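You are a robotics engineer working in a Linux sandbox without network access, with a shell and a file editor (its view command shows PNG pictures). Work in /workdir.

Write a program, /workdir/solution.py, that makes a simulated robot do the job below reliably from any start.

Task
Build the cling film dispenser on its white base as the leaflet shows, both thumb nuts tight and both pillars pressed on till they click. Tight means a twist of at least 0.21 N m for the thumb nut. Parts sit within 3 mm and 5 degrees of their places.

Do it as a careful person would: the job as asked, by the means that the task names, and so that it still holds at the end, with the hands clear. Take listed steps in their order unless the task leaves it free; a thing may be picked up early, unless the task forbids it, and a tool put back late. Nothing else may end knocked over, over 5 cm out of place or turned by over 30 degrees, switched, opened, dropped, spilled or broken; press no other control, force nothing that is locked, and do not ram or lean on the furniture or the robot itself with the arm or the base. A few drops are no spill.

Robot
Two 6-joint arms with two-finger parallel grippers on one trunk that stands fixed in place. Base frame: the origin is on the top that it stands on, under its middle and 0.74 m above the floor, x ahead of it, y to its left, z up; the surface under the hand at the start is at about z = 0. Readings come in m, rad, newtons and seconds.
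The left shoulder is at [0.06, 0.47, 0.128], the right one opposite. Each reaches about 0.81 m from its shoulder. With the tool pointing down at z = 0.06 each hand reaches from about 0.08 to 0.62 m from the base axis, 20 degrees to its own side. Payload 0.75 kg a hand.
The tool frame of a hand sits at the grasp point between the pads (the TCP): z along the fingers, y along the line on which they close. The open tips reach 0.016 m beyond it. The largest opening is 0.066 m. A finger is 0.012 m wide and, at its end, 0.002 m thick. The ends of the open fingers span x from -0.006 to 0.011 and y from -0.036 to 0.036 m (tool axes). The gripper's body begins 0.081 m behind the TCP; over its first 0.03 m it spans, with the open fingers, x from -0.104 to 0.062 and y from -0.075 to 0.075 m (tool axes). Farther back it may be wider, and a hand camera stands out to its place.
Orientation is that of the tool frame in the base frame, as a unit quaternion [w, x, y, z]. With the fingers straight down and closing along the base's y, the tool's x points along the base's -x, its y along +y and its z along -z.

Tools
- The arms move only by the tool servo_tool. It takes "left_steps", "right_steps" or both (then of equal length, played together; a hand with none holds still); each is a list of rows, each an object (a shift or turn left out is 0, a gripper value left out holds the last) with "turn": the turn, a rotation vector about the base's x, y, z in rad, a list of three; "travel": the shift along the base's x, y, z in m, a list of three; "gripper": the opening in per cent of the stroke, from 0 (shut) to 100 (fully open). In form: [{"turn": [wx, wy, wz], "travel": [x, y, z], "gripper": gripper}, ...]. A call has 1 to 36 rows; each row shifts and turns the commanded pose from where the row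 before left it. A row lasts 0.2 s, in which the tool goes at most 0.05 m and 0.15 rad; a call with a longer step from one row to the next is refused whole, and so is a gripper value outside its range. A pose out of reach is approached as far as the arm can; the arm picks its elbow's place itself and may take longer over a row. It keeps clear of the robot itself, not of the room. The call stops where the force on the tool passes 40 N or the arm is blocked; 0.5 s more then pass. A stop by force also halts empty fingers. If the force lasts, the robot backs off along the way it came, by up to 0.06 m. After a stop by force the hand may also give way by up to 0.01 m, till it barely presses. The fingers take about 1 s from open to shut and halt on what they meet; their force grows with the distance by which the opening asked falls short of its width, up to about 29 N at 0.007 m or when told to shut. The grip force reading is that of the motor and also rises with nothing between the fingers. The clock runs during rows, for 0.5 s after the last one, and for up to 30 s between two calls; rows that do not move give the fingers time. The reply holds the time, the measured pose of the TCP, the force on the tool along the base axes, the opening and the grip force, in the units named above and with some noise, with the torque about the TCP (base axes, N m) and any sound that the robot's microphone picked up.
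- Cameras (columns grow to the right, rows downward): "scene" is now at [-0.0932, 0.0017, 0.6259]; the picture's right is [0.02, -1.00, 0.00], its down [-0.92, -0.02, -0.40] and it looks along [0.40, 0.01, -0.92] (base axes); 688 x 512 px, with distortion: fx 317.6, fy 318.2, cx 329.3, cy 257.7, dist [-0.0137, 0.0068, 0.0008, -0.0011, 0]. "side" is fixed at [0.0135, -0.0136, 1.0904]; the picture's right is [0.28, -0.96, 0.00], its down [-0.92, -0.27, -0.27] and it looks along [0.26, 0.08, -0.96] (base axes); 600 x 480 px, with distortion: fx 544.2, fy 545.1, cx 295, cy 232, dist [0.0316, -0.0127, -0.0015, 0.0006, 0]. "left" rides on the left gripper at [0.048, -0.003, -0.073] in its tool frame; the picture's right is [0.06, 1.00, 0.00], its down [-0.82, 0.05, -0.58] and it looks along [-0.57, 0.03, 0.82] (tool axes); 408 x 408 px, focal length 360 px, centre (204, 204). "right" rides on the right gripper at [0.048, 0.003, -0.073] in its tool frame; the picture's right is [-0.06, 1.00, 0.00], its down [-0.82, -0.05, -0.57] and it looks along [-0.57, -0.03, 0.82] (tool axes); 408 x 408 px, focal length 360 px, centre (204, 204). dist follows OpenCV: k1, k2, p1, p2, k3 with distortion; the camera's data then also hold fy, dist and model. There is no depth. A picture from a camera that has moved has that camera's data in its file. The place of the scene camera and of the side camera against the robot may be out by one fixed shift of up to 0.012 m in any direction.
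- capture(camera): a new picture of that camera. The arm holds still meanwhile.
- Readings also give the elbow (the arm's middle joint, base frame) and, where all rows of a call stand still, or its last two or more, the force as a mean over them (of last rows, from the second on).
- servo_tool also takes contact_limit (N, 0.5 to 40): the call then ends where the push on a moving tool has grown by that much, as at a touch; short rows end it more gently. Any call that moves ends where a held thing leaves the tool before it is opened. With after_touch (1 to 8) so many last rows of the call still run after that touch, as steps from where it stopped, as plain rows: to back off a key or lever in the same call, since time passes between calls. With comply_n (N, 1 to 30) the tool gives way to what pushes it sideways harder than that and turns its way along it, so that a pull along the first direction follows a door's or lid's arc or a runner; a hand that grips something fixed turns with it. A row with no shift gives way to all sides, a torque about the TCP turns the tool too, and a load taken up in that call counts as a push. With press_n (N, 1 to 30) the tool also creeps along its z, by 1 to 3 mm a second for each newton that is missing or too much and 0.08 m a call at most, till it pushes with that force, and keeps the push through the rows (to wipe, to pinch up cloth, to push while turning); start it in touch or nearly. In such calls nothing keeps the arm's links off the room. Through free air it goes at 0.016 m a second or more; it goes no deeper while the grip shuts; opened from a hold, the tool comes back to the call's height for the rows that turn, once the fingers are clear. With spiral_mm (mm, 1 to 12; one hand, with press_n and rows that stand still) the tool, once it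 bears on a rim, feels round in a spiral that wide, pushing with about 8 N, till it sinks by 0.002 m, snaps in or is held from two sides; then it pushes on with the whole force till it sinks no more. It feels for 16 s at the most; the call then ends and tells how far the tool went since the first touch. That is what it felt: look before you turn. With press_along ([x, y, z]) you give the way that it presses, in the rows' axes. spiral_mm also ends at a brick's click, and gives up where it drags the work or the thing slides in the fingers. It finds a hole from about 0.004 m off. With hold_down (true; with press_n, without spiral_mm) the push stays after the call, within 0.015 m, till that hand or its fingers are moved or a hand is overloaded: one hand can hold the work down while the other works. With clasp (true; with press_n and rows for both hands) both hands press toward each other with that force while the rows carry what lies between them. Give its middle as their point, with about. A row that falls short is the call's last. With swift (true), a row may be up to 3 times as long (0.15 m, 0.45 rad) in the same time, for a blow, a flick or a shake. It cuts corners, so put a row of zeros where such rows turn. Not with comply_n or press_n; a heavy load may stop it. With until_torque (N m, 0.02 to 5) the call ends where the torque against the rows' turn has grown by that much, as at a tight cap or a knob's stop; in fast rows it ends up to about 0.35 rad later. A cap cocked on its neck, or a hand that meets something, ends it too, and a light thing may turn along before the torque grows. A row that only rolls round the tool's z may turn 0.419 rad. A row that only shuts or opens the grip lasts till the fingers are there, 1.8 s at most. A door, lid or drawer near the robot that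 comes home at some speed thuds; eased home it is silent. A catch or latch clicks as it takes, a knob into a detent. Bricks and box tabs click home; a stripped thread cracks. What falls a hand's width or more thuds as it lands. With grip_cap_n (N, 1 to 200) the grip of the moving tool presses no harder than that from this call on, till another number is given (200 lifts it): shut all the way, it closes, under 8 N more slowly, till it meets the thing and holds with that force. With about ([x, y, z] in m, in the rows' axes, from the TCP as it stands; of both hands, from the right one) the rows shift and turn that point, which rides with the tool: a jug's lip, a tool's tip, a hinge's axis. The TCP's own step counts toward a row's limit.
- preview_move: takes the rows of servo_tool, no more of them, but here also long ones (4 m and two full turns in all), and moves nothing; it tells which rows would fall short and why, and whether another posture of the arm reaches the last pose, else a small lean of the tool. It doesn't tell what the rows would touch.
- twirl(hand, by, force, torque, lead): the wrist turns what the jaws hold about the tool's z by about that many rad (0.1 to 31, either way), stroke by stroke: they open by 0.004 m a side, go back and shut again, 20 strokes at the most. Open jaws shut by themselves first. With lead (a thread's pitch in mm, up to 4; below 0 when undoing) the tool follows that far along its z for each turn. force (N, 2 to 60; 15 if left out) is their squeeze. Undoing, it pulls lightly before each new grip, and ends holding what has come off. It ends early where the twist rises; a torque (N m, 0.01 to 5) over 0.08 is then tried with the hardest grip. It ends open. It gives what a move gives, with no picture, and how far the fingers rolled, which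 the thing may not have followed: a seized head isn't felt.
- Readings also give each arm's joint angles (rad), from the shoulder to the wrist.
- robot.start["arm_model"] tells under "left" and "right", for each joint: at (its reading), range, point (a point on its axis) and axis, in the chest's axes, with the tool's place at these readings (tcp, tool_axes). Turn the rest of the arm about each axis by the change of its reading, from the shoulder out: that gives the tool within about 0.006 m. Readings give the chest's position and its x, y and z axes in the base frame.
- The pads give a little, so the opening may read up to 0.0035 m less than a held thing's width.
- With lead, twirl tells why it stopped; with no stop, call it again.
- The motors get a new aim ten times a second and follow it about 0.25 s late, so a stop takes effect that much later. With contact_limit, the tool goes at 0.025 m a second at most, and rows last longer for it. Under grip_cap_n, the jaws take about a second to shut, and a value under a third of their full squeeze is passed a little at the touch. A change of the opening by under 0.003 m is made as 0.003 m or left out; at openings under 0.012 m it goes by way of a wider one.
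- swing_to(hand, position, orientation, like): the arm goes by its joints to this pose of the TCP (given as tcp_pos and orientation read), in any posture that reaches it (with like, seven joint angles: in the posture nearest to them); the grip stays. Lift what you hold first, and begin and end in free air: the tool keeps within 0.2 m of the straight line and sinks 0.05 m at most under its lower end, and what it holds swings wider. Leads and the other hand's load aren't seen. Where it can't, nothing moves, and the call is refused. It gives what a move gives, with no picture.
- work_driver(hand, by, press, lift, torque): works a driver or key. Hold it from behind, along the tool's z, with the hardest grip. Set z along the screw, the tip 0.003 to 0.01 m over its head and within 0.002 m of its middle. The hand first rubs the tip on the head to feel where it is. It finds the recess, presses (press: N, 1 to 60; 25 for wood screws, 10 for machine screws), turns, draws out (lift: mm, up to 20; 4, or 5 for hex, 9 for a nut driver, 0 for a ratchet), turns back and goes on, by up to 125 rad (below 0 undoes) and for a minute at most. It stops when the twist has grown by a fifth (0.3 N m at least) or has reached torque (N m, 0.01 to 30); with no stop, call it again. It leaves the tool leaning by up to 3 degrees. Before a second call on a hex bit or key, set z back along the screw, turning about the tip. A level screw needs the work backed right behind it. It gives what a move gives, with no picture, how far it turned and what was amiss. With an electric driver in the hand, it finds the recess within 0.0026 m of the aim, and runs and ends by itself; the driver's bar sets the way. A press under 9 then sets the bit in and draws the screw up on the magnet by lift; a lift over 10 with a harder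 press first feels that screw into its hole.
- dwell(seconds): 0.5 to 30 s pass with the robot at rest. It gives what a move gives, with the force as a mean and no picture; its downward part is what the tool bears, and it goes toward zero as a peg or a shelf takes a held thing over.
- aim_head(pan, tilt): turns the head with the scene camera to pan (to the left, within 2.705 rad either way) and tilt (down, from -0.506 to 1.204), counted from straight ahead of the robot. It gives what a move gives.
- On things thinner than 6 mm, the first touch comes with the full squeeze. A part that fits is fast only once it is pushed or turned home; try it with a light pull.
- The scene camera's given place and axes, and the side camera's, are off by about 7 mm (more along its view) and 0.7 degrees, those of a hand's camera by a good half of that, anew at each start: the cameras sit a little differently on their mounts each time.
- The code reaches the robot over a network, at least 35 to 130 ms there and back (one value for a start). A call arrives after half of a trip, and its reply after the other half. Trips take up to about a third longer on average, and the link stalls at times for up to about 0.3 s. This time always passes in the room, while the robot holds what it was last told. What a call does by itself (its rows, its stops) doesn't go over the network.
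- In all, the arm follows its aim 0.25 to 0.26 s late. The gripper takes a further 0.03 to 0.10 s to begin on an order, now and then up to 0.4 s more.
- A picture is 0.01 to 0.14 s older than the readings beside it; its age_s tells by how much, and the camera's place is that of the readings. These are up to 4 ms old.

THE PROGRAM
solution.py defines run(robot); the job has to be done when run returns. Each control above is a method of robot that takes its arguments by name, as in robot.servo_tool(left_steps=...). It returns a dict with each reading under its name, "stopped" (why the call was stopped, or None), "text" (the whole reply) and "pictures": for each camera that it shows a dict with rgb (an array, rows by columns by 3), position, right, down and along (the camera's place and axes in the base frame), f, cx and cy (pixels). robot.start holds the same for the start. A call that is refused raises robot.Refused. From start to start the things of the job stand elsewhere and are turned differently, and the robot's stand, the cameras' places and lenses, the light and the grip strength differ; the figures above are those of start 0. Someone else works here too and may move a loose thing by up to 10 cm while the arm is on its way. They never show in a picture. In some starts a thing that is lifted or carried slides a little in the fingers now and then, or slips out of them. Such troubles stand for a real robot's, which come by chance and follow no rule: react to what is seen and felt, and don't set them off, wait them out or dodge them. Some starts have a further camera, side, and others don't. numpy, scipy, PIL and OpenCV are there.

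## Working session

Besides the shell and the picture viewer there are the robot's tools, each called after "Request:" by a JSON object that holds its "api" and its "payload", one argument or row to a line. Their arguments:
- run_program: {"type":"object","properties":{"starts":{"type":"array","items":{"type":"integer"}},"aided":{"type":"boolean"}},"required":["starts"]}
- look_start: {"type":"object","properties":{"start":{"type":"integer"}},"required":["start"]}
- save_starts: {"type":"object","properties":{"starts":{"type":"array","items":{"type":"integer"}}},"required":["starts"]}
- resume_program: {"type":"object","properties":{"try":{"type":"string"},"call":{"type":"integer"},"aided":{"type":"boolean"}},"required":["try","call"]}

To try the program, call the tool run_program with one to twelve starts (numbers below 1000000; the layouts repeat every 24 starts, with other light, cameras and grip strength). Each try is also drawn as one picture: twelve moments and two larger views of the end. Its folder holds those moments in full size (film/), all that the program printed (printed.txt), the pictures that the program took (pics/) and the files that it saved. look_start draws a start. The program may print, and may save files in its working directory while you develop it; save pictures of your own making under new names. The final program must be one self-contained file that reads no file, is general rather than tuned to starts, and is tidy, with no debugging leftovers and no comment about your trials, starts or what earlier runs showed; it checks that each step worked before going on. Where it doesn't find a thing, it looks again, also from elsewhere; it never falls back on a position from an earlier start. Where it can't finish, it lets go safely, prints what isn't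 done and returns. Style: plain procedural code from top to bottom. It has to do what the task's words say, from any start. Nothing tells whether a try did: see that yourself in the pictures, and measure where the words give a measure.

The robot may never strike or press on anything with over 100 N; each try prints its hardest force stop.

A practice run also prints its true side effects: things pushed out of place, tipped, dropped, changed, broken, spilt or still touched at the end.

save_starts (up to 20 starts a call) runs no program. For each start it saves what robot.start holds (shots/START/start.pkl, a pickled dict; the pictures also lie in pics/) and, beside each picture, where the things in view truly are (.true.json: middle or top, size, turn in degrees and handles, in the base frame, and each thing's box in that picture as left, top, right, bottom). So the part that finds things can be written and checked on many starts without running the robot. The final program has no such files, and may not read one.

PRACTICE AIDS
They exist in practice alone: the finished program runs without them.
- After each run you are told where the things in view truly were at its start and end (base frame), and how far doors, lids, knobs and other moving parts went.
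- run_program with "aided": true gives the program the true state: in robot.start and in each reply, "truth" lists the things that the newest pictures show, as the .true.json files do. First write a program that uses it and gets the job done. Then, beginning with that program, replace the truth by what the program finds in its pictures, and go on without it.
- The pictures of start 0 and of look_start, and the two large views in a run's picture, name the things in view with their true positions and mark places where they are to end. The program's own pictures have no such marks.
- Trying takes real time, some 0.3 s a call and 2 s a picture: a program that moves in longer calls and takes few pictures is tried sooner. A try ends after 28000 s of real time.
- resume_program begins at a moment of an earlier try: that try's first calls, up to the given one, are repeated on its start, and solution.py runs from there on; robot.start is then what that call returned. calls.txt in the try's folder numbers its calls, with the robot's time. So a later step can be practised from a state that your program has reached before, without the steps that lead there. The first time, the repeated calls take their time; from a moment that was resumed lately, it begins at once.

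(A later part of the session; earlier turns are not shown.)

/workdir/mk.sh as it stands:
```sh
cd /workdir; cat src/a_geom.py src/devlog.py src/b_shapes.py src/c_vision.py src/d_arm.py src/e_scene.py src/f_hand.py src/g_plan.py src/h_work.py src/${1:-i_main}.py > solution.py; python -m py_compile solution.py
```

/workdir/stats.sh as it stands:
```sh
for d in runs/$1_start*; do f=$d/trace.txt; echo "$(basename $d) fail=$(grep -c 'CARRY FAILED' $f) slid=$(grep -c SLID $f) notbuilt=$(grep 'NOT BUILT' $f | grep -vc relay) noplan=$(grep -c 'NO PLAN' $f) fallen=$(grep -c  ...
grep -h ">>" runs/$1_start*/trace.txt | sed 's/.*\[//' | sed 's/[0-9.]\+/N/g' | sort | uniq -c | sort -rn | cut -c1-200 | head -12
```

Request:
{"api": "run_program", "payload": {
  "starts": [7,24,26,27,29,30,32,33,34,35,36,37],
  "aided": true
}}

```text
start 7: the program ran to its end; ended at 2044 s after 984 calls; force stops 0; side effects: none; picture: runs/020_start7/film.png
truly, at the start (base frame, m): side bracket middle [0.358, -0.218, 0.039], turned 93.0 degrees; side bracket middle [0.374, -0.347, 0.039], turned -109.0 degrees; cup ring middle [0.092, -0.23, 0.018], turned -83.0 degrees; roller middle [0.309, 0.435, 0.026], turned -121.0 degrees; guide rod middle [0.262, 0.464, 0.026], turned -121.0 degrees; roller middle [0.362, 0.403, 0.026], turned -121.0 degrees; guide rod middle [0.409, 0.375, 0.026], turned -121.0 degrees; narrow film roll middle [0.471, 0.338, 0.037], turned -121.0 degrees; thumb nut middle [0.237, -0.155, 0.01], turned -91.0 degrees; pillar middle [0.151, -0.105, 0.029], turned -90.0 degrees; thumb nut middle [0.217, -0.216, 0.01], turned -94.0 degrees; pillar middle [0.301, -0.147, 0.029], turned -107.0 degrees; roller rack middle [0.371, 0.398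, 0.016], turned -121.0 degrees; leaflet middle [0.558, -0.029, 0.133], turned -90.0 degrees; ring stand middle [0.092, -0.23, 0.007], turned -83.0 degrees
truly, at the end (base frame, m): side bracket middle [0.365, -0.073, 0.049], turned -90.0 degrees; side bracket middle [0.366, 0.173, 0.049], turned 90.0 degrees; cup ring middle [0.242, 0.051, 0.059], turned -90.0 degrees; roller middle [0.387, 0.049, 0.077], turned 90.0 degrees; guide rod middle [0.313, 0.051, 0.077], turned 90.0 degrees; roller middle [0.344, 0.048, 0.077], turned 90.0 degrees; guide rod middle [0.418, 0.05, 0.077], turned 90.0 degrees; narrow film roll middle [0.366, 0.051, 0.113], turned 90.0 degrees; thumb nut middle [0.366, -0.088, 0.026], turned -83.0 degrees; pillar middle [0.242, -0.018, 0.039], turned -91.0 degrees; thumb nut middle [0.366, 0.188, 0.026], turned -96.0 degrees; pillar middle [0.242, 0.118, 0.039], turned -90.0 degrees; roller rack middle [0.371, 0.398, 0.016], turned -121.0 degrees; ring stand middle [0.09, -0.229, 0.007], turned -83.0 degrees
The dispenser is built.

start 24: the program ran to its end; ended at 1552 s after 754 calls; force stops 0; side effects: none; picture: runs/020_start24/film.png
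truly, at the start (base frame, m): side bracket middle [0.371, -0.148, 0.039], turned 87.0 degrees; side bracket middle [0.374, -0.319, 0.039], turned -124.0 degrees; cup ring middle [0.195, -0.322, 0.018], turned -72.0 degrees; roller middle [0.328, 0.403, 0.026], turned -89.0 degrees; guide rod middle [0.273, 0.402, 0.026], turned -89.0 degrees; roller middle [0.39, 0.404, 0.026], turned -89.0 degrees; guide rod middle [0.445, 0.405, 0.026], turned -89.0 degrees; narrow film roll middle [0.518, 0.405, 0.037], turned -89.0 degrees; thumb nut middle [0.067, -0.061, 0.01], turned -98.0 degrees; pillar middle [0.255, -0.105, 0.029], turned -73.0 degrees; thumb nut middle [0.072, -0.112, 0.01], turned -83.0 degrees; pillar middle [0.314, -0.226, 0.029], turned -95.0 degrees; roller rack middle [0.401, 0.404, 0.016], turned -89.0 degrees; ring stand middle [0.195, -0.322, 0.007], turned -72.0 degrees; leaflet middle [0.568, -0.097, 0.133], turned -91.0 degrees
truly, at the end (base frame, m): side bracket middle [0.367, 0.223, 0.049], turned 90.0 degrees; side bracket middle [0.365, -0.023, 0.049], turned -90.0 degrees; cup ring middle [0.242, 0.099, 0.059], turned 90.0 degrees; roller middle [0.387, 0.099, 0.077], turned -90.0 degrees; guide rod middle [0.313, 0.101, 0.077], turned -90.0 degrees; roller middle [0.345, 0.101, 0.077], turned -90.0 degrees; guide rod middle [0.419, 0.1, 0.077], turned -90.0 degrees; narrow film roll middle [0.366, 0.098, 0.113], turned -90.0 degrees; thumb nut middle [0.366, -0.038, 0.026], turned -159.0 degrees; pillar middle [0.242, 0.168, 0.039], turned -62.0 degrees; thumb nut middle [0.366, 0.238, 0.026], turned -110.0 degrees; pillar middle [0.242, 0.032, 0.039], turned -68.0 degrees; roller rack middle [0.401, 0.404, 0.016], turned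 -89.0 degrees; ring stand middle [0.195, -0.322, 0.007], turned -72.0 degrees
The dispenser is built.

start 26: the program ran to its end; ended at 1610 s after 776 calls; force stops 0; side effects: none; picture: runs/020_start26/film.png
truly, at the start (base frame, m): side bracket middle [0.367, -0.219, 0.039], turned 84.0 degrees; side bracket middle [0.45, -0.358, 0.039], turned -116.0 degrees; cup ring middle [0.263, -0.381, 0.018], turned -74.0 degrees; roller middle [0.377, 0.391, 0.026], turned -107.0 degrees; guide rod middle [0.325, 0.407, 0.026], turned -107.0 degrees; roller middle [0.437, 0.374, 0.026], turned -107.0 degrees; guide rod middle [0.489, 0.358, 0.026], turned -107.0 degrees; narrow film roll middle [0.559, 0.337, 0.037], turned -107.0 degrees; thumb nut middle [0.084, -0.125, 0.01], turned -76.0 degrees; pillar middle [0.154, -0.154, 0.029], turned -122.0 degrees; thumb nut middle [0.181, -0.21, 0.01], turned -82.0 degrees; pillar middle [0.244, -0.234, 0.029], turned -107.0 degrees; leaflet middle [0.571, -0.043, 0.133], turned -92.0 degrees; roller rack middle [0.447, 0.37, 0.016], turned -107.0 degrees; ring stand middle [0.263, -0.381, 0.007], turned -74.0 degrees
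truly, at the end (base frame, m): side bracket middle [0.366, 0.173, 0.049], turned 90.0 degrees; side bracket middle [0.367, -0.073, 0.049], turned -90.0 degrees; cup ring middle [0.241, 0.05, 0.059], turned -90.0 degrees; roller middle [0.388, 0.05, 0.077], turned 90.0 degrees; guide rod middle [0.419, 0.051, 0.077], turned 90.0 degrees; roller middle [0.345, 0.051, 0.077], turned 90.0 degrees; guide rod middle [0.313, 0.051, 0.077], turned 90.0 degrees; narrow film roll middle [0.366, 0.049, 0.113], turned 90.0 degrees; thumb nut middle [0.366, 0.188, 0.026], turned -87.0 degrees; pillar middle [0.242, -0.018, 0.039], turned -137.0 degrees; thumb nut middle [0.366, -0.088, 0.026], turned -92.0 degrees; pillar middle [0.242, 0.118, 0.039], turned -72.0 degrees; ring stand middle [0.263, -0.381, 0.007], turned -74.0 degrees; roller rack middle [0.448, 0.37, 0.016], turned -107.0 degrees
The dispenser is built.

start 27: the program ran to its end; ended at 1548 s after 716 calls; force stops 0; side effects: none; picture: runs/020_start27/film.png
truly, at the start (base frame, m): side bracket middle [0.376, -0.213, 0.039], turned 83.0 degrees; side bracket middle [0.407, -0.347, 0.039], turned -123.0 degrees; cup ring middle [0.222, -0.374, 0.018], turned -68.0 degrees; roller middle [0.37, 0.361, 0.026], turned -93.0 degrees; guide rod middle [0.315, 0.364, 0.026], turned -93.0 degrees; roller middle [0.432, 0.358, 0.026], turned -93.0 degrees; guide rod middle [0.487, 0.355, 0.026], turned -93.0 degrees; narrow film roll middle [0.559, 0.351, 0.037], turned -93.0 degrees; thumb nut middle [0.1, -0.064, 0.01], turned -123.0 degrees; pillar middle [0.151, -0.132, 0.029], turned -114.0 degrees; thumb nut middle [0.075, -0.204, 0.01], turned -107.0 degrees; pillar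 middle [0.15, -0.18, 0.029], turned -69.0 degrees; leaflet middle [0.575, 0.007, 0.133], turned -87.0 degrees; roller rack middle [0.442, 0.357, 0.016], turned -93.0 degrees; ring stand middle [0.222, -0.374, 0.007], turned -68.0 degrees
truly, at the end (base frame, m): side bracket middle [0.366, 0.173, 0.049], turned 90.0 degrees; side bracket middle [0.365, -0.073, 0.049], turned -90.0 degrees; cup ring middle [0.242, 0.051, 0.059], turned -90.0 degrees; roller middle [0.387, 0.051, 0.077], turned -90.0 degrees; guide rod middle [0.313, 0.049, 0.077], turned -90.0 degrees; roller middle [0.344, 0.049, 0.077], turned -90.0 degrees; guide rod middle [0.419, 0.049, 0.077], turned -90.0 degrees; narrow film roll middle [0.366, 0.049, 0.113], turned -90.0 degrees; thumb nut middle [0.366, 0.188, 0.026], turned -71.0 degrees; pillar middle [0.242, 0.118, 0.039], turned -97.0 degrees; thumb nut middle [0.366, -0.088, 0.026], turned -141.0 degrees; pillar middle [0.242, -0.018, 0.039], turned -68.0 degrees; ring stand middle [0.222, -0.374, 0.007], turned -68.0 degrees; roller rack middle [0.443, 0.357, 0.016], turned -93.0 degrees
The dispenser is built.

start 29: the program ran to its end; ended at 1580 s after 742 calls; force stops 0; side effects: none; picture: runs/020_start29/film.png
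truly, at the start (base frame, m): side bracket middle [0.365, -0.218, 0.039], turned 98.0 degrees; side bracket middle [0.434, -0.369, 0.039], turned -111.0 degrees; cup ring middle [0.276, -0.378, 0.018], turned -82.0 degrees; roller middle [0.348, 0.368, 0.026], turned -77.0 degrees; guide rod middle [0.294, 0.356, 0.026], turned -77.0 degrees; roller middle [0.409, 0.381, 0.026], turned -77.0 degrees; guide rod middle [0.462, 0.393, 0.026], turned -77.0 degrees; narrow film roll middle [0.533, 0.409, 0.037], turned -77.0 degrees; thumb nut middle [0.174, -0.185, 0.01], turned -83.0 degrees; pillar middle [0.258, -0.162, 0.029], turned -102.0 degrees; thumb nut middle [0.192, -0.241, 0.01], turned -111.0 degrees; pillar middle [0.26, -0.216, 0.029], turned -84.0 degrees; leaflet middle [0.58, -0.048, 0.133], turned -90.0 degrees; roller rack middle [0.419, 0.384, 0.016], turned -77.0 degrees; ring stand middle [0.276, -0.378, 0.007], turned -82.0 degrees
truly, at the end (base frame, m): side bracket middle [0.366, 0.172, 0.049], turned 90.0 degrees; side bracket middle [0.365, -0.074, 0.049], turned -90.0 degrees; cup ring middle [0.242, 0.05, 0.059], turned -90.0 degrees; roller middle [0.387, 0.049, 0.077], turned -90.0 degrees; guide rod middle [0.313, 0.051, 0.077], turned -90.0 degrees; roller middle [0.344, 0.049, 0.077], turned -90.0 degrees; guide rod middle [0.418, 0.051, 0.077], turned -90.0 degrees; narrow film roll middle [0.366, 0.05, 0.113], turned -90.0 degrees; thumb nut middle [0.366, 0.188, 0.026], turned -93.0 degrees; pillar middle [0.242, -0.018, 0.039], turned -88.0 degrees; thumb nut middle [0.366, -0.088, 0.026], turned -100.0 degrees; pillar middle [0.242, 0.118, 0.039], turned -53.0 degrees; ring stand middle [0.276, -0.378, 0.007], turned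 -82.0 degrees; roller rack middle [0.42, 0.384, 0.016], turned -77.0 degrees
The dispenser is built.

start 30: the program ran to its end; ended at 1776 s after 821 calls; force stops 0; side effects: none; picture: runs/020_start30/film.png
truly, at the start (base frame, m): side bracket middle [0.368, -0.318, 0.039], turned 82.0 degrees; side bracket middle [0.446, -0.466, 0.039], turned -103.0 degrees; cup ring middle [0.268, -0.485, 0.018], turned -81.0 degrees; roller middle [0.188, 0.264, 0.026], turned -79.0 degrees; guide rod middle [0.134, 0.253, 0.026], turned -79.0 degrees; roller middle [0.248, 0.276, 0.026], turned -79.0 degrees; guide rod middle [0.302, 0.286, 0.026], turned -79.0 degrees; narrow film roll middle [0.373, 0.301, 0.037], turned -79.0 degrees; thumb nut middle [0.116, -0.166, 0.01], turned -99.0 degrees; pillar middle [0.142, -0.251, 0.029], turned -115.0 degrees; thumb nut middle [0.212, -0.34, 0.01], turned -82.0 degrees; pillar middle [0.265, -0.335, 0.029], turned -113.0 degrees; roller rack middle [0.259, 0.278, 0.016], turned -79.0 degrees; leaflet middle [0.574, -0.119, 0.133], turned -87.0 degrees; ring stand middle [0.268, -0.485, 0.007], turned -81.0 degrees
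truly, at the end (base frame, m): side bracket middle [0.366, 0.072, 0.049], turned 90.0 degrees; side bracket middle [0.365, -0.173, 0.049], turned -90.0 degrees; cup ring middle [0.242, -0.051, 0.059], turned 90.0 degrees; roller middle [0.387, -0.05, 0.077], turned -90.0 degrees; guide rod middle [0.313, -0.05, 0.077], turned -90.0 degrees; roller middle [0.345, -0.05, 0.077], turned -90.0 degrees; guide rod middle [0.419, -0.051, 0.077], turned -90.0 degrees; narrow film roll middle [0.366, -0.051, 0.113], turned -90.0 degrees; thumb nut middle [0.366, -0.188, 0.026], turned 36.0 degrees; pillar middle [0.242, 0.018, 0.039], turned -114.0 degrees; thumb nut middle [0.366, 0.088, 0.026], turned -67.0 degrees; pillar middle [0.242, -0.118, 0.039], turned -84.0 degrees; ring stand middle [0.268, -0.485, 0.007], turned -81.0 degrees; roller rack middle [0.261, 0.278, 0.016], turned -79.0 degrees
The dispenser is built.

start 32: the program ran to its end; ended at 1601 s after 761 calls; force stops 0; side effects: none; picture: runs/020_start32/film.png
truly, at the start (base frame, m): side bracket middle [0.372, -0.191, 0.039], turned 76.0 degrees; side bracket middle [0.46, -0.336, 0.039], turned -61.0 degrees; cup ring middle [0.28, -0.402, 0.018], turned -126.0 degrees; roller middle [0.302, 0.381, 0.026], turned -108.0 degrees; guide rod middle [0.25, 0.398, 0.026], turned -108.0 degrees; roller middle [0.361, 0.362, 0.026], turned -108.0 degrees; guide rod middle [0.414, 0.346, 0.026], turned -108.0 degrees; narrow film roll middle [0.483, 0.324, 0.037], turned -108.0 degrees; thumb nut middle [0.208, -0.183, 0.01], turned -72.0 degrees; pillar middle [0.271, -0.193, 0.029], turned -91.0 degrees; thumb nut middle [0.09, -0.148, 0.01], turned -57.0 degrees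; pillar middle [0.141, -0.23, 0.029], turned -72.0 degrees; leaflet middle [0.568, -0.045, 0.133], turned -91.0 degrees; roller rack middle [0.372, 0.359, 0.016], turned -108.0 degrees; ring stand middle [0.28, -0.402, 0.007], turned -126.0 degrees
truly, at the end (base frame, m): side bracket middle [0.367, 0.173, 0.049], turned 90.0 degrees; side bracket middle [0.367, -0.072, 0.049], turned -90.0 degrees; cup ring middle [0.242, 0.049, 0.059], turned 90.0 degrees; roller middle [0.388, 0.049, 0.077], turned -90.0 degrees; guide rod middle [0.314, 0.051, 0.077], turned -90.0 degrees; roller middle [0.345, 0.05, 0.077], turned -90.0 degrees; guide rod middle [0.42, 0.049, 0.077], turned -90.0 degrees; narrow film roll middle [0.367, 0.049, 0.113], turned -90.0 degrees; thumb nut middle [0.366, -0.088, 0.026], turned -81.0 degrees; pillar middle [0.242, -0.018, 0.039], turned -89.0 degrees; thumb nut middle [0.366, 0.188, 0.026], turned -26.0 degrees; pillar middle [0.242, 0.118, 0.039], turned -70.0 degrees; ring stand middle [0.28, -0.402, 0.007], turned -126.0 degrees; roller rack middle [0.372, 0.359, 0.016], turned -108.0 degrees
The dispenser is built.

start 33: the program ran to its end; ended at 1575 s after 758 calls; force stops 0; side effects: none; picture: runs/020_start33/film.png
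truly, at the start (base frame, m): side bracket middle [0.365, -0.204, 0.039], turned 95.0 degrees; side bracket middle [0.498, -0.299, 0.039], turned -86.0 degrees; cup ring middle [0.24, -0.374, 0.018], turned -87.0 degrees; roller middle [0.291, 0.373, 0.026], turned -69.0 degrees; guide rod middle [0.24, 0.353, 0.026], turned -69.0 degrees; roller middle [0.349, 0.395, 0.026], turned -69.0 degrees; guide rod middle [0.4, 0.415, 0.026], turned -69.0 degrees; narrow film roll middle [0.468, 0.441, 0.037], turned -69.0 degrees; thumb nut middle [0.115, -0.126, 0.01], turned -61.0 degrees; pillar middle [0.134, -0.044, 0.029], turned -69.0 degrees; thumb nut middle [0.175, -0.214, 0.01], turned -74.0 degrees; pillar middle [0.248, -0.173, 0.029], turned -109.0 degrees; leaflet middle [0.56, -0.024, 0.133], turned -90.0 degrees; roller rack middle [0.359, 0.399, 0.016], turned -69.0 degrees; ring stand middle [0.24, -0.374, 0.007], turned -87.0 degrees
truly, at the end (base frame, m): side bracket middle [0.367, 0.172, 0.049], turned 90.0 degrees; side bracket middle [0.366, -0.073, 0.049], turned -90.0 degrees; cup ring middle [0.242, 0.05, 0.059], turned 90.0 degrees; roller middle [0.388, 0.05, 0.077], turned -90.0 degrees; guide rod middle [0.313, 0.049, 0.077], turned -90.0 degrees; roller middle [0.345, 0.051, 0.077], turned -90.0 degrees; guide rod middle [0.419, 0.05, 0.077], turned -90.0 degrees; narrow film roll middle [0.366, 0.05, 0.113], turned -90.0 degrees; thumb nut middle [0.366, 0.188, 0.026], turned -92.0 degrees; pillar middle [0.242, 0.118, 0.039], turned -41.0 degrees; thumb nut middle [0.366, -0.088, 0.026], turned -118.0 degrees; pillar middle [0.242, -0.018, 0.039], turned -61.0 degrees; roller rack middle [0.359, 0.399, 0.016], turned -69.0 degrees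; ring stand middle [0.24, -0.374, 0.007], turned -87.0 degrees
The dispenser is built.

start 34: the program ran to its end; ended at 750 s after 347 calls; force stops 0; side effects: none; picture: runs/020_start34/film.png
truly, at the start (base frame, m): side bracket middle [0.362, -0.146, 0.039], turned 97.0 degrees; side bracket middle [0.471, -0.304, 0.039], turned -110.0 degrees; cup ring middle [0.169, -0.309, 0.018], turned -76.0 degrees; roller middle [0.339, 0.415, 0.026], turned -80.0 degrees; guide rod middle [0.285, 0.406, 0.026], turned -80.0 degrees; roller middle [0.401, 0.426, 0.026], turned -80.0 degrees; guide rod middle [0.455, 0.435, 0.026], turned -80.0 degrees; narrow film roll middle [0.526, 0.447, 0.037], turned -80.0 degrees; thumb nut middle [0.157, -0.113, 0.01], turned -97.0 degrees; pillar middle [0.139, -0.012, 0.029], turned -89.0 degrees; thumb nut middle [0.089, -0.113, 0.01], turned -60.0 degrees; pillar middle [0.249, -0.11, 0.029], turned -57.0 degrees; roller rack middle [0.411, 0.427, 0.016], turned -80.0 degrees; ring stand middle [0.169, -0.309, 0.007], turned -76.0 degrees
truly, at the end (base frame, m): side bracket middle [0.367, 0.223, 0.049], turned 90.0 degrees; side bracket middle [0.493, -0.207, 0.033], turned -99.0 degrees; cup ring middle [0.169, -0.309, 0.018], turned -76.0 degrees; roller middle [0.339, 0.415, 0.026], turned -80.0 degrees; guide rod middle [0.285, 0.406, 0.026], turned -80.0 degrees; roller middle [0.401, 0.426, 0.026], turned -80.0 degrees; guide rod middle [0.455, 0.435, 0.026], turned -80.0 degrees; narrow film roll middle [0.526, 0.447, 0.037], turned -80.0 degrees; thumb nut middle [0.157, -0.113, 0.01], turned -97.0 degrees; pillar middle [0.139, -0.012, 0.029], turned -89.0 degrees;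 thumb nut middle [0.089, -0.113, 0.01], turned -60.0 degrees; pillar middle [0.249, -0.11, 0.029], turned -57.0 degrees; roller rack middle [0.411, 0.427, 0.016], turned -80.0 degrees; ring stand middle [0.169, -0.309, 0.007], turned -76.0 degrees
Not done: right side bracket, left thumb nut, right thumb nut, left pillar, right pillar, cup ring, far roller, near roller, far rod, near rod, film roll

start 35: the program ran to its end; ended at 1467 s after 690 calls; force stops 0; side effects: none; picture: runs/020_start35/film.png
truly, at the start (base frame, m): side bracket middle [0.377, -0.198, 0.039], turned 73.0 degrees; side bracket middle [0.457, -0.356, 0.039], turned -99.0 degrees; cup ring middle [0.258, -0.388, 0.018], turned -76.0 degrees; roller middle [0.347, 0.35, 0.026], turned -73.0 degrees; guide rod middle [0.294, 0.334, 0.026], turned -73.0 degrees; roller middle [0.406, 0.368, 0.026], turned -73.0 degrees; guide rod middle [0.459, 0.385, 0.026], turned -73.0 degrees; narrow film roll middle [0.528, 0.406, 0.037], turned -73.0 degrees; thumb nut middle [0.093, -0.068, 0.01], turned -110.0 degrees; pillar middle [0.243, -0.167, 0.029], turned -87.0 degrees; thumb nut middle [0.1, -0.211, 0.01], turned -91.0 degrees; pillar middle [0.149, -0.173, 0.029], turned -123.0 degrees; leaflet middle [0.574, -0.035, 0.133], turned -92.0 degrees; roller rack middle [0.416, 0.372, 0.016], turned -73.0 degrees; ring stand middle [0.258, -0.388, 0.007], turned -76.0 degrees
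truly, at the end (base frame, m): side bracket middle [0.367, 0.173, 0.049], turned 90.0 degrees; side bracket middle [0.366, -0.073, 0.049], turned -90.0 degrees; cup ring middle [0.243, 0.05, 0.059], turned -90.0 degrees; roller middle [0.388, 0.049, 0.077], turned -90.0 degrees; guide rod middle [0.313, 0.05, 0.077], turned -90.0 degrees; roller middle [0.344, 0.051, 0.077], turned -90.0 degrees; guide rod middle [0.419, 0.051, 0.077], turned -90.0 degrees; narrow film roll middle [0.366, 0.049, 0.113], turned -90.0 degrees; thumb nut middle [0.366, 0.188, 0.026], turned -48.0 degrees; pillar middle [0.242, 0.118, 0.039], turned -74.0 degrees; thumb nut middle [0.366, -0.088, 0.026], turned -95.0 degrees; pillar middle [0.242, -0.018, 0.039], turned -122.0 degrees; ring stand middle [0.258, -0.388, 0.007], turned -76.0 degrees; roller rack middle [0.418, 0.372, 0.016], turned -73.0 degrees
The dispenser is built.

start 36: the program ran to its end; ended at 1584 s after 733 calls; force stops 0; side effects: none; picture: runs/020_start36/film.png
truly, at the start (base frame, m): side bracket middle [0.377, -0.276, 0.039], turned 91.0 degrees; side bracket middle [0.441, -0.392, 0.039], turned -64.0 degrees; cup ring middle [0.244, -0.447, 0.018], turned -123.0 degrees; roller middle [0.244, 0.3, 0.026], turned -73.0 degrees; guide rod middle [0.192, 0.284, 0.026], turned -73.0 degrees; roller middle [0.303, 0.319, 0.026], turned -73.0 degrees; guide rod middle [0.356, 0.336, 0.026], turned -73.0 degrees; narrow film roll middle [0.425, 0.357, 0.037], turned -73.0 degrees; thumb nut middle [0.268, -0.265, 0.01], turned -119.0 degrees; pillar middle [0.245, -0.2, 0.029], turned -120.0 degrees; thumb nut middle [0.209, -0.265, 0.01], turned -92.0 degrees; pillar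 middle [0.156, -0.176, 0.029], turned -72.0 degrees; leaflet middle [0.573, -0.071, 0.133], turned -94.0 degrees; roller rack middle [0.314, 0.322, 0.016], turned -73.0 degrees; ring stand middle [0.244, -0.447, 0.007], turned -123.0 degrees
truly, at the end (base frame, m): side bracket middle [0.366, 0.123, 0.049], turned 90.0 degrees; side bracket middle [0.366, -0.122, 0.049], turned -90.0 degrees; cup ring middle [0.242, 0.001, 0.059], turned 90.0 degrees; roller middle [0.345, -0.001, 0.077], turned -90.0 degrees; guide rod middle [0.313, -0.001, 0.077], turned -90.0 degrees; roller middle [0.387, 0.0, 0.077], turned -90.0 degrees; guide rod middle [0.42, -0.001, 0.077], turned -90.0 degrees; narrow film roll middle [0.366, -0.001, 0.113], turned -90.0 degrees; thumb nut middle [0.366, 0.138, 0.026], turned -153.0 degrees; pillar middle [0.242, 0.068, 0.039], turned -107.0 degrees; thumb nut middle [0.366, -0.138, 0.026], turned -72.0 degrees; pillar middle [0.242, -0.068, 0.039], turned -72.0 degrees; ring stand middle [0.244, -0.447, 0.007], turned -123.0 degrees; roller rack middle [0.313, 0.322, 0.016], turned -73.0 degrees
The dispenser is built.

start 37: the program ran to its end; ended at 1708 s after 791 calls; force stops 0; side effects: none; picture: runs/020_start37/film.png
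truly, at the start (base frame, m): side bracket middle [0.369, -0.222, 0.039], turned 83.0 degrees; side bracket middle [0.419, -0.334, 0.039], turned -95.0 degrees; cup ring middle [0.229, -0.366, 0.018], turned -86.0 degrees; roller middle [0.311, 0.418, 0.026], turned -117.0 degrees; guide rod middle [0.262, 0.443, 0.026], turned -117.0 degrees; roller middle [0.367, 0.39, 0.026], turned -117.0 degrees; guide rod middle [0.416, 0.365, 0.026], turned -117.0 degrees; narrow film roll middle [0.48, 0.332, 0.037], turned -117.0 degrees; thumb nut middle [0.156, -0.188, 0.01], turned -84.0 degrees; pillar middle [0.256, -0.169, 0.029], turned -105.0 degrees; thumb nut middle [0.195, -0.243, 0.01], turned -100.0 degrees; pillar middle [0.143, -0.114, 0.029], turned -95.0 degrees; leaflet middle [0.559, 0.001, 0.133], turned -90.0 degrees; roller rack middle [0.376, 0.385, 0.016], turned -117.0 degrees; ring stand middle [0.229, -0.366, 0.007], turned -86.0 degrees
truly, at the end (base frame, m): side bracket middle [0.366, 0.173, 0.049], turned 90.0 degrees; side bracket middle [0.366, -0.073, 0.049], turned -90.0 degrees; cup ring middle [0.242, 0.051, 0.059], turned 90.0 degrees; roller middle [0.388, 0.05, 0.077], turned 90.0 degrees; guide rod middle [0.313, 0.049, 0.077], turned 90.0 degrees; roller middle [0.344, 0.05, 0.077], turned -90.0 degrees; guide rod middle [0.419, 0.049, 0.077], turned 90.0 degrees; narrow film roll middle [0.366, 0.051, 0.113], turned 90.0 degrees; thumb nut middle [0.366, 0.188, 0.026], turned -88.0 degrees; pillar middle [0.242, -0.018, 0.039], turned -107.0 degrees; thumb nut middle [0.366, -0.088, 0.026], turned -84.0 degrees; pillar middle [0.242, 0.118, 0.039], turned -67.0 degrees; ring stand middle [0.229, -0.366, 0.007], turned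 -86.0 degrees; roller rack middle [0.379, 0.384, 0.016], turned -117.0 degrees
The dispenser is built.
```

```bash
cd /workdir && bash mk.sh && ls && wc -l src/*.py && cat runs/020_start34/trace.txt | head -150
```

```text
G.pkl
G2.pkl
__pycache__
an1.py
an10.py
an11.py
an12.py
an13.py
an14.py
an15.py
an16.py
an17.py
an18.py
an19.py
an2.py
an20.py
an21.py
an22.py
an23.py
an24.py
an25.py
an26.py
an27.py
an28.py
an29.py
an3.py
an30.py
an31.py
an32.py
an33.py
an34.py
an35.py
an36.py
an37.py
an38.py
an4.py
an5.py
an6.py
an7.py
an8.py
an9.py
cams5.pkl
ed.py
fingerviews.pkl
init5.pkl
mk.sh
nutviews.pkl
pics
pillarviews.pkl
pnp9.pkl
runs
shots
show.py
solution.py
src
src_v1
src_v2
src_v3
src_v4
src_v5
start0
stats.sh
tools.py
v
  103 src/a_geom.py
   75 src/b_shapes.py
  222 src/c_vision.py
  250 src/d_arm.py
   31 src/dev.py
   21 src/devlog.py
  104 src/e_scene.py
   65 src/exp.py
  220 src/f_hand.py
  137 src/g_plan.py
  222 src/h_work.py
  119 src/i_main.py
   33 src/kin.py
   35 src/models_dev.py
  121 src/x_main.py
 1758 total
survey rin(166,-321,104;0.1) bra(483,-289,160;0.1) bra(364,-187,7;0.1) pil(246,-120,0;0.3) pil(136,-23,0;0.4) nut(85,-123,-1;0.2) nut(153,-124,-2;0.2) rod(452,425,99;0.1) rod(282,395,99;0.1) fil(530,452,100;0.2) rol(335,405,99;0.2) rol(397,416,99;0.2)
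  base left 0.93 [-0.84  2.94  7.69] [-2.23  1.08  1.96]
  base left 0.94 [0.77 0.27 2.51] [-0.54 -0.63  0.03]
  base left 0.95 [ 0.43 -1.42  0.93] [-0.46  0.46  0.  ]
  base left 0.92 [-0.72  0.46 -0.67] [ 0.18 -0.22 -0.13]
  base left 0.84 [-0.25  0.38 -0.08] [-0.32 -0.03 -0.15]
  base left 0.89 [ 0.21 -0.31 -0.33] [ 0.14 -0.13  0.05]
  base left 0.96 [ 0.04 -0.07 -0.24] [0.09 0.01 0.03]
left errors [  1.51 -13.91  -0.74   1.5    2.62 -13.94  -1.8    2.65 -46.97  11.81 -11.47   0.06   0.18   0.15   3.55   0.39  -0.18] misfit [ 2.08 36.03  6.68  1.69  6.18  1.76  0.28]
  base right 0.91 [ 1.06 24.8  12.04] [ 2.58 -0.42 -1.98]
  base right 0.95 [ 0.72 -1.92  1.52] [ 0.44 -0.58  0.16]
  base right 0.94 [-0.03 -0.3   0.73] [ 0.32  0.39 -0.02]
  base right 0.90 [-1.02 -1.32 -1.41] [-0.37 -0.08  0.12]
  base right 0.95 [-0.97  0.47  2.23] [0.86 0.08 0.1 ]
  base right 0.84 [ 0.83 -0.24 -0.13] [-0.04 -0.07 -0.14]
  base right 0.95 [-1.27 -0.45  0.46] [-0.09  0.11  0.05]
right errors [ 10.02  -8.82  -1.04  -0.58   2.41   6.42  -1.43   4.31 -20.56  41.2  -24.74   0.16  -0.21   0.04  -3.31  -0.22   0.22] misfit [17.55 18.47  7.11  6.28 11.8   1.37  7.13]
survey rin(166,-321,103;0.1) bra(482,-289,160;0.1) bra(364,-187,7;0.1) pil(247,-121,0;0.3) pil(136,-23,0;0.4) nut(85,-123,-1;0.2) nut(153,-124,-2;0.2) rod(451,425,99;0.1) rod(282,395,99;0.1) fil(530,449,100;0.2) rol(335,405,99;0.2) rol(397,416,99;0.2)
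carry right bracket cost 1.2 relay lean 10.0 q [ 0.83  0.21  1.84 -0.12  0.92  0.8 ] [ 1.13  0.67  1.06 -0.14  1.3   1.19] 38
  locate bracket 1.00 [-0.19  0.27 -0.18] [-0.06  0.3   0.16] sd [0.17 0.11 0.31]
  gripped bracket w 5.5 [-0.31 -0.34 -0.27] [ 0.02 -0.11  0.19]
   fit_held bracket 0.7 0.93 [-0.16 -0.09  0.25] [-0.36 -0.06  0.2 ] w 5.5
   fit_held bracket 0.4 0.93 [-0.11  0.    0.15] [ 0.09  0.02 -0.07] w 5.5
   fit_held bracket 4.0 0.93 [-0.48  0.01  0.19] [ 0.1   0.34 -0.07] w 5.5
  base right 0.85 [ 0.65 -0.4  -0.54] [ 0.18  0.04 -0.05]
   lower 0.5 [-0.59 -0.3   0.21] [-0.17  0.24  0.06]
   lower -3.0 [0.03 1.04 0.1 ] [ 0.24 -0.06  0.32]
   fit_held bracket 0.4 0.92 [0.11 0.04 0.08] [ 0.19  0.13 -0.11] w 5.5
   fit_held bracket 4.0 0.92 [-0.22  0.05 -0.16] [ 0.28  0.5  -0.11] w 5.5
  at bottom True [-0.14  1.14  0.  ] [0.03 0.07 0.39]
NOT BUILT relay 58
survey rin(166,-321,103;0.1) bra(482,-289,160;0.1) pil(246,-120,0;0.3) pil(136,-23,0;0.4) nut(85,-123,-1;0.2) nut(153,-124,-1;0.2) rod(452,425,99;0.1) rod(282,396,99;0.1) fil(530,449,100;0.2) rol(335,405,99;0.2) rol(397,416,99;0.2)
carry left bracket cost 0.6  lean 0.0 q [1.03 0.66 1.05 0.05 1.41 1.06] [0.72 0.26 1.72 0.05 1.15 0.75] 59
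  locate bracket 0.99 [-0.39  1.26  0.07] [0.12 0.13 0.3 ] sd [0.16 0.1  0.31]
  gripped bracket w 5.5 [ 0.22  0.28 -0.81] [ 0.03 -0.11  0.06]
   fit_held bracket 0.7 0.97 [ 0.04 -0.12 -0.46] [ 0.07  0.04 -0.03] w 5.5
   fit_held bracket 0.4 0.82 [ 0.71 -0.02  1.19] [ 1.17  0.7  -0.1 ] w 5.5
   fit_held bracket 4.0 0.95 [-0.04  0.02  5.14] [ 0.11  0.68 -0.1 ] w 5.5
SLID 70
  base left 0.00 [0. 0. 0.] [0. 0. 0.]
   lower 19.6 [ 0.35  0.03 19.1 ] [-0.18  0.11  0.09]
   lower 13.9 [-0.31 -0.19 13.34] [0.11 0.02 0.05]
   lower 8.3 [-0.09 -0.39  7.77] [-0.16  0.17  0.02]
   lower 2.6 [ 0.52 -0.21  1.62] [-0.02  0.1   0.  ]
   lower -3.0 [ 0.54 -0.76 -0.14] [-0.25 -0.18 -0.08]
   fit_held bracket 0.4 0.97 [-0.12 -0.03 -0.04] [-0.33  0.22  0.01] w 5.5
   fit_held bracket 4.0 0.97 [-0.46 -0.02 -0.  ] [-0.34  0.48  0.  ] w 5.5
  at bottom True [ 0.62 -0.72 -0.1 ] [ 0.08  0.04 -0.08]
  level 0.98 loose 0.98 [ 0.58 -0.11 -0.55]
  seated bracket 0.98 [ 0.24 -0.25 -0.04] [0.02 0.15 0.07] sd [0.27 0.17 0.61 2.56 5.78 1.52]
Done: left side bracket
survey rin(166,-321,104;0.1) bra(482,-289,160;0.1) pil(246,-120,0;0.3) pil(136,-23,0;0.3) nut(85,-123,-2;0.2) nut(153,-124,-1;0.2) rod(451,425,99;0.1) rod(282,396,99;0.1) fil(531,442,100;0.2) rol(335,405,99;0.2) rol(397,416,99;0.2)
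carry right bracket cost 2.2  lean -10.0 q [ 0.48  0.34  1.65 -0.13  1.    0.93] [ 1.06  0.72  0.96 -0.14  1.33  1.12] 84
  locate bracket 0.98 [-2.11  3.67 -0.13] [0.13 0.25 0.28] sd [0.16 0.13 0.32]
  gripped bracket w 5.5 [ 0.7  -0.61  0.11] [ 0.05 -0.1   0.08]
   fit_held bracket 0.7 0.94 [0.24 0.15 0.35] [0.1  0.13 0.  ] w 5.5
   >> 93 servo_tool ['stopped in row 5 (right hand): the held thing left the tool; the commanded pose is now the measured one']
STOPPED stopped in row 5 (right hand): the held thing left the tool; the commanded pose is now the measured one
CARRY FAILED taken  94
NOT BUILT  99
survey rin(166,-321,104;0.1) bra(478,-252,-10;0.1) pil(246,-120,0;0.3) pil(136,-23,0;0.4) nut(85,-123,-1;0.2) nut(153,-124,-2;0.2) rod(452,425,99;0.1) rod(282,395,99;0.1) fil(530,451,100;0.2) rol(335,405,99;0.2) rol(397,416,99;0.2)
carry right bracket cost 4.7  lean -10.0 q [0.45 0.55 1.3  0.13 1.39 0.64] [ 1.06  0.72  0.96 -0.14  1.33 -2.03] 100
  locate bracket 0.40 [10.6  -2.21 -0.02] [-0.25 -0.03  0.86] sd [0.32 0.27 0.34]
CARRY FAILED   102
NOT BUILT  105
survey rin(166,-321,104;0.1) bra(478,-252,-10;0.1) pil(247,-120,0;0.3) pil(136,-23,0;0.4) nut(85,-123,-1;0.2) nut(153,-124,-2;0.2) rod(451,425,99;0.1) rod(282,395,99;0.1) fil(529,449,100;0.2) rol(335,405,99;0.2) rol(397,416,99;0.2)
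carry right bracket cost 6.2  lean -10.0 q [0.45 0.55 1.3  0.13 1.39 0.64] [ 1.06  0.72  0.96 -0.14  1.33 -2.03] 106
  locate bracket 0.44 [10.56 -2.05  0.  ] [-0.27 -0.03  0.85] sd [0.3  0.28 0.34]
CARRY FAILED   108
NOT BUILT  111
survey rin(166,-321,104;0.1) pil(247,-120,0;0.3) pil(136,-23,0;0.4) nut(85,-123,-1;0.2) nut(153,-124,-2;0.2) rod(452,425,99;0.1) rod(282,396,99;0.1) fil(530,449,100;0.2) rol(335,405,99;0.2) rol(397,416,99;0.2)
scouted bra(364,181,0;0.1)
NO PLAN
survey rin(166,-321,104;0.1) bra(478,-252,-10;0.1) pil(246,-120,0;0.3) pil(136,-23,0;0.3) nut(85,-123,-1;0.2) nut(153,-124,-2;0.2) rod(451,426,99;0.1) rod(282,395,99;0.1) fil(529,450,100;0.2) rol(335,405,99;0.2) rol(397,416,99;0.2)
carry right bracket cost 6.6  lean -20.0 q [ 0.41  0.66  1.13  0.21  1.59 -2.53] [ 1.12  0.66  1.1  -0.31  1.2   1.24] 138
  locate bracket 0.66 [-0.74  0.15 -0.02] [ 0.47 -0.08  1.68] sd [0.47 0.15 0.35]
  gripped bracket w 5.3 [-0.17  0.02  1.37] [ 0.13 -0.08 -0.01]
   fit_held bracket 0.7 0.42 [-0.02  0.12  0.  ] [-0.96 -0.    0.74] w 5.3
   fit_held bracket 0.4 0.41 [0.07 0.   0.04] [-0.63  0.12  0.34] w 5.2
   fit_held bracket 4.0 0.49 [4.   0.09 4.48] [-0.71  9.15  0.32] w 5.2
SLID 150
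   fit_held bracket 7.0 0.50 [4.2  0.1  5.85] [-0.71  8.19  0.34] w 5.2
  base right 0.71 [-0.74 -0.04  0.37] [-0.01 -0.09 -0.02]
   fit_held bracket 0.4 0.50 [ 0.04 -0.02  0.05] [0.   0.05 0.03] w 5.2
   fit_held bracket 4.0 0.48 [ 0.43 -0.02  1.01] [ 0.01 -0.86  0.05] w 5.2
   fit_held bracket 7.0 0.49 [ 1.55 -0.03  0.15] [-0.02  2.32  0.03] w 5.2
  base right 0.98 [-0.13 -0.1  -0.18] [-0.02 -0.01  0.01]
   lower 19.6 [ 0.27 -1.48 18.18] [-0.17  0.09 -0.16]
   lower 13.9 [ 0.1  -0.13 16.66] [ 0.06 -0.29  0.15]
   lower 8.3 [-0.29  1.83 14.89] [ 0.2  -0.64  0.9 ]
   fit_held bracket 0.4 0.48 [0.09 0.11 0.09] [-0.08  0.11  0.04] w 5.3
   fit_held bracket 4.0 0.49 [0.5  0.12 0.98] [-0.08 -0.7   0.06] w 5.3
   fit_held bracket 7.0 0.49 [2.28 0.09 0.41] [-0.11  1.83  0.11] w 5.3
  base right 1.00 [-0.04 -0.11 -0.08] [ 0.    0.   -0.01]
   lower 19.6 [ 0.23  0.4  20.56] [ 0.18 -0.23  0.07]
   lower 13.9 [ 0.11 -0.39 16.97] [ 0.17 -0.27  0.04]
   lower 8.3 [ 0.32  1.8  15.68] [ 0.44 -0.6   0.63]
   fit_held bracket 0.4 0.48 [0.1  0.01 0.1 ] [-0.02  0.12  0.04] w 5.3
   fit_held bracket 4.0 0.49 [0.6  0.01 0.74] [-0.03 -0.6   0.07] w 5.3
   fit_held bracket 7.0 0.52 [3.46 0.02 1.03] [-0.04 -0.54  0.11] w 5.3
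  base right 0.96 [0.02 0.04 0.11] [ 0.01 -0.03 -0.02]
   lower 19.6 [-0.52 -1.48 20.72] [-0.02  0.11 -0.12]
   lower 13.9 [ 0.29 -0.06 16.23] [-0.01  0.02 -0.05]
   lower 8.3 [-0.59  2.8  14.18] [ 0.18 -0.72  1.01]
   fit_held bracket 0.4 0.48 [0.07 0.01 0.08] [-0.01  0.08  0.01] w 5.3
   fit_held bracket 4.0 0.49 [0.62 0.01 0.82] [-0.01 -0.76  0.04] w 5.3
   fit_held bracket 7.0 0.52 [ 3.04 -0.03 -1.2 ] [-0.06  3.29  0.05] w 5.3
  base right 1.00 [ 0.03  0.1  -0.03] [0. 0. 0.]
   lower 19.6 [-0.26  0.4  20.34] [ 0.02  0.14 -0.08]
   lower 13.9 [ 0.41  0.81 16.14] [ 0.05 -0.16  0.21]
   lower 8.3 [-0.37  2.87 14.62] [ 0.18 -0.71  0.92]
   fit_held bracket 0.4 0.48 [ 0.05 -0.02  0.05] [-0.    0.05  0.03] w 5.3
   fit_held bracket 4.0 0.48 [ 0.74 -0.02  0.66] [-0.   -0.83  0.06] w 5.3
   fit_held bracket 7.0 0.48 [3.17 0.03 2.11] [ 0.03 -3.74  0.11] w 5.3
  base right 1.00 [-0.17  0.17 -0.23] [-0.01 -0.    0.01]
   lower 19.6 [-0.23 -0.98 18.98] [ 0.03  0.11 -0.28]
   lower 13.9 [-0.31  0.62 15.67] [ 0.15 -0.15  0.34]
   lower 8.3 [-1.04  2.48 14.27] [ 0.24 -0.78  0.98]
   fit_held bracket 0.4 0.49 [0.15 0.01 0.15] [ 0.02  0.2  -0.03] w 5.3
   fit_held bracket 4.0 0.48 [0.65 0.02 0.87] [ 0.02 -0.51 -0.  ] w 5.3
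   fit_held bracket 7.0 0.49 [ 1.35 -0.03 -0.7 ] [-0.05  5.66 -0.01] w 5.3
  base right 1.00 [-0.18  0.14 -0.06] [ 0.03  0.   -0.02]
   lower 19.6 [ 0.2   0.33 19.6 ] [ 0.15 -0.19 -0.1 ]
   lower 13.9 [-0.65  0.29 15.46] [-0.04 -0.16  0.17]
   lower 8.3 [-0.4   2.08 13.96] [ 0.19 -0.48  0.55]
CARRY FAILED taken holding 204
   lower 29.6 [-0.29 -0.1  29.26] [-0.    0.02  0.06]
   lower 24.1 [-0.09  0.47 24.47] [0.18 0.16 0.16]
   lower 18.7 [-0.55 -0.12 16.69] [0.08 0.31 0.35]
   lower 13.3 [ 0.96  0.13 14.04] [ 0.16 -0.19 -0.01]
   lower 7.9 [ 0.07 -0.58 10.05] [ 0.11 -0.06  0.  ]
   lower 2.4 [0.23 0.03 3.68] [ 0.14 -0.07 -0.18]
   lower -3.0 [1.51 0.11 2.18] [ 0.33 -0.45 -0.12]
NOT BUILT  221
survey rin(166,-321,103;0.1) bra(479,-251,-10;0.1) pil(246,-121,0;0.3) pil(136,-23,0;0.3) nut(85,-123,-3;0.2) nut(153,-124,-1;0.2) rod(452,425,98;0.1) rod(282,395,99;0.1) fil(529,453,99;0.2) rol(335,405,99;0.2) rol(397,416,99;0.2)
carry right bracket cost 7.2  lean -20.0 q [0.42 0.67 1.13 0.22 1.6  0.61] [ 1.12  0.66  1.1  -0.31  1.2  -1.9 ] 222
  locate bracket 0.54 [ 0.01 -1.35 -0.02] [-0.61  0.07  0.99] sd [0.17 0.35 0.35]
CARRY FAILED   224
NOT BUILT  227
survey rin(166,-321,103;0.1) bra(479,-251,-10;0.1) pil(246,-121,0;0.3) pil(136,-23,0;0.3) nut(85,-123,-2;0.2) nut(153,-124,-2;0.2) rod(452,425,99;0.1) rod(282,395,100;0.1) fil(529,450,99;0.2) rol(335,405,99;0.2) rol(397,416,99;0.2)
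carry right bracket cost 7.4  lean 0.0 q [ 0.5   0.45  1.45  0.02  1.19 -2.43] [1.01 0.82 0.78 0.02 1.5  1.03] 228
  locate bracket 0.61 [ 0.29 -0.89 -0.02] [-0.04 -0.03  1.22] sd [0.35 0.13 0.35]
  gripped bracket w 5.2 [-0.36  0.13 -0.03] [ 0.17 -0.1   0.07]
   fit_held bracket 0.7 0.46 [-0.02  0.22  0.  ] [-0.58  0.01  0.1 ] w 5.2
   fit_held bracket 0.4 0.45 [-0.02  0.12  0.  ] [-0.53  0.    0.16] w 5.2
   fit_held bracket 4.0 0.56 [3.06 0.18 6.01] [-0.57 -0.28  0.18] w 5.2
SLID 242
   fit_held bracket 7.0 0.59 [5.96 0.23 7.84] [-0.58  7.32  0.14] w 5.2
  base right 0.00 [0. 0. 0.] [0. 0. 0.]
   fit_held bracket 0.4 0.56 [-0.02 -0.    0.03] [-0.01 -0.01  0.  ] w 5.2
```

```bash
cd /workdir && bash stats.sh 020; ls runs/020_start34; cat runs/020_start34/printed.txt
```

```text
020_start24 fail=0 slid=1 notbuilt=0 noplan=0 fallen=0 stop=0 bottoms=16 blind=0 descents=16 carries=13 
020_start26 fail=0 slid=3 notbuilt=0 noplan=0 fallen=0 stop=0 bottoms=14 blind=0 descents=16 carries=13 
020_start27 fail=1 slid=0 notbuilt=1 noplan=0 fallen=0 stop=0 bottoms=13 blind=0 descents=13 carries=14 [bracket CARRY FAILED   94] 
020_start29 fail=1 slid=0 notbuilt=1 noplan=0 fallen=0 stop=0 bottoms=14 blind=0 descents=14 carries=15 [nut CARRY FAILED   308] 
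020_start30 fail=1 slid=3 notbuilt=2 noplan=0 fallen=0 stop=0 bottoms=17 blind=0 descents=20 carries=15 [nut CARRY FAILED   132] 
020_start32 fail=0 slid=0 notbuilt=0 noplan=0 fallen=0 stop=0 bottoms=13 blind=0 descents=13 carries=13 
020_start33 fail=1 slid=3 notbuilt=1 noplan=0 fallen=0 stop=1 bottoms=13 blind=0 descents=13 carries=14 [pillar CARRY FAILED taken  538] 
020_start34 fail=7 slid=4 notbuilt=7 noplan=1 fallen=0 stop=1 bottoms=2 blind=0 descents=16 carries=9 [bracket CARRY FAILED taken  94] [bracket CARRY FAILED   102] [bracket CARRY FAILED   108] [bracket CARRY FAILED taken holding 204] [bracket CARRY FAILED   224] [bracket CARRY FAILED taken holding 326] [bracket CARRY FAILED   345] 
020_start35 fail=0 slid=0 notbuilt=0 noplan=0 fallen=0 stop=0 bottoms=13 blind=0 descents=13 carries=13 
020_start36 fail=0 slid=0 notbuilt=0 noplan=0 fallen=0 stop=0 bottoms=14 blind=0 descents=14 carries=14 
020_start37 fail=1 slid=3 notbuilt=1 noplan=0 fallen=0 stop=1 bottoms=16 blind=0 descents=16 carries=15 [roller CARRY FAILED   634] 
020_start7 fail=1 slid=1 notbuilt=0 noplan=0 fallen=0 stop=0 bottoms=14 blind=0 descents=14 carries=15 [nut CARRY FAILED   176] 
     22 'heard: snap']
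     12 'stopped in row N (left hand): the torque grew by the amount asked; the commanded pose is now the measured one']
     11 'stopped in row N (right hand): the torque grew by the amount asked; the commanded pose is now the measured one']
      2 'stopped in row N (right hand): the held thing left the tool; the commanded pose is now the measured one']
      1 'stopped in row N (left hand): the held thing left the tool; the commanded pose is now the measured one']
calls.txt
film
film.png
log.pkl
pics
printed.txt
solution.py
trace.txt
Not done: right side bracket, left thumb nut, right thumb nut, left pillar, right pillar, cup ring, far roller, near roller, far rod, near rod, film roll
```

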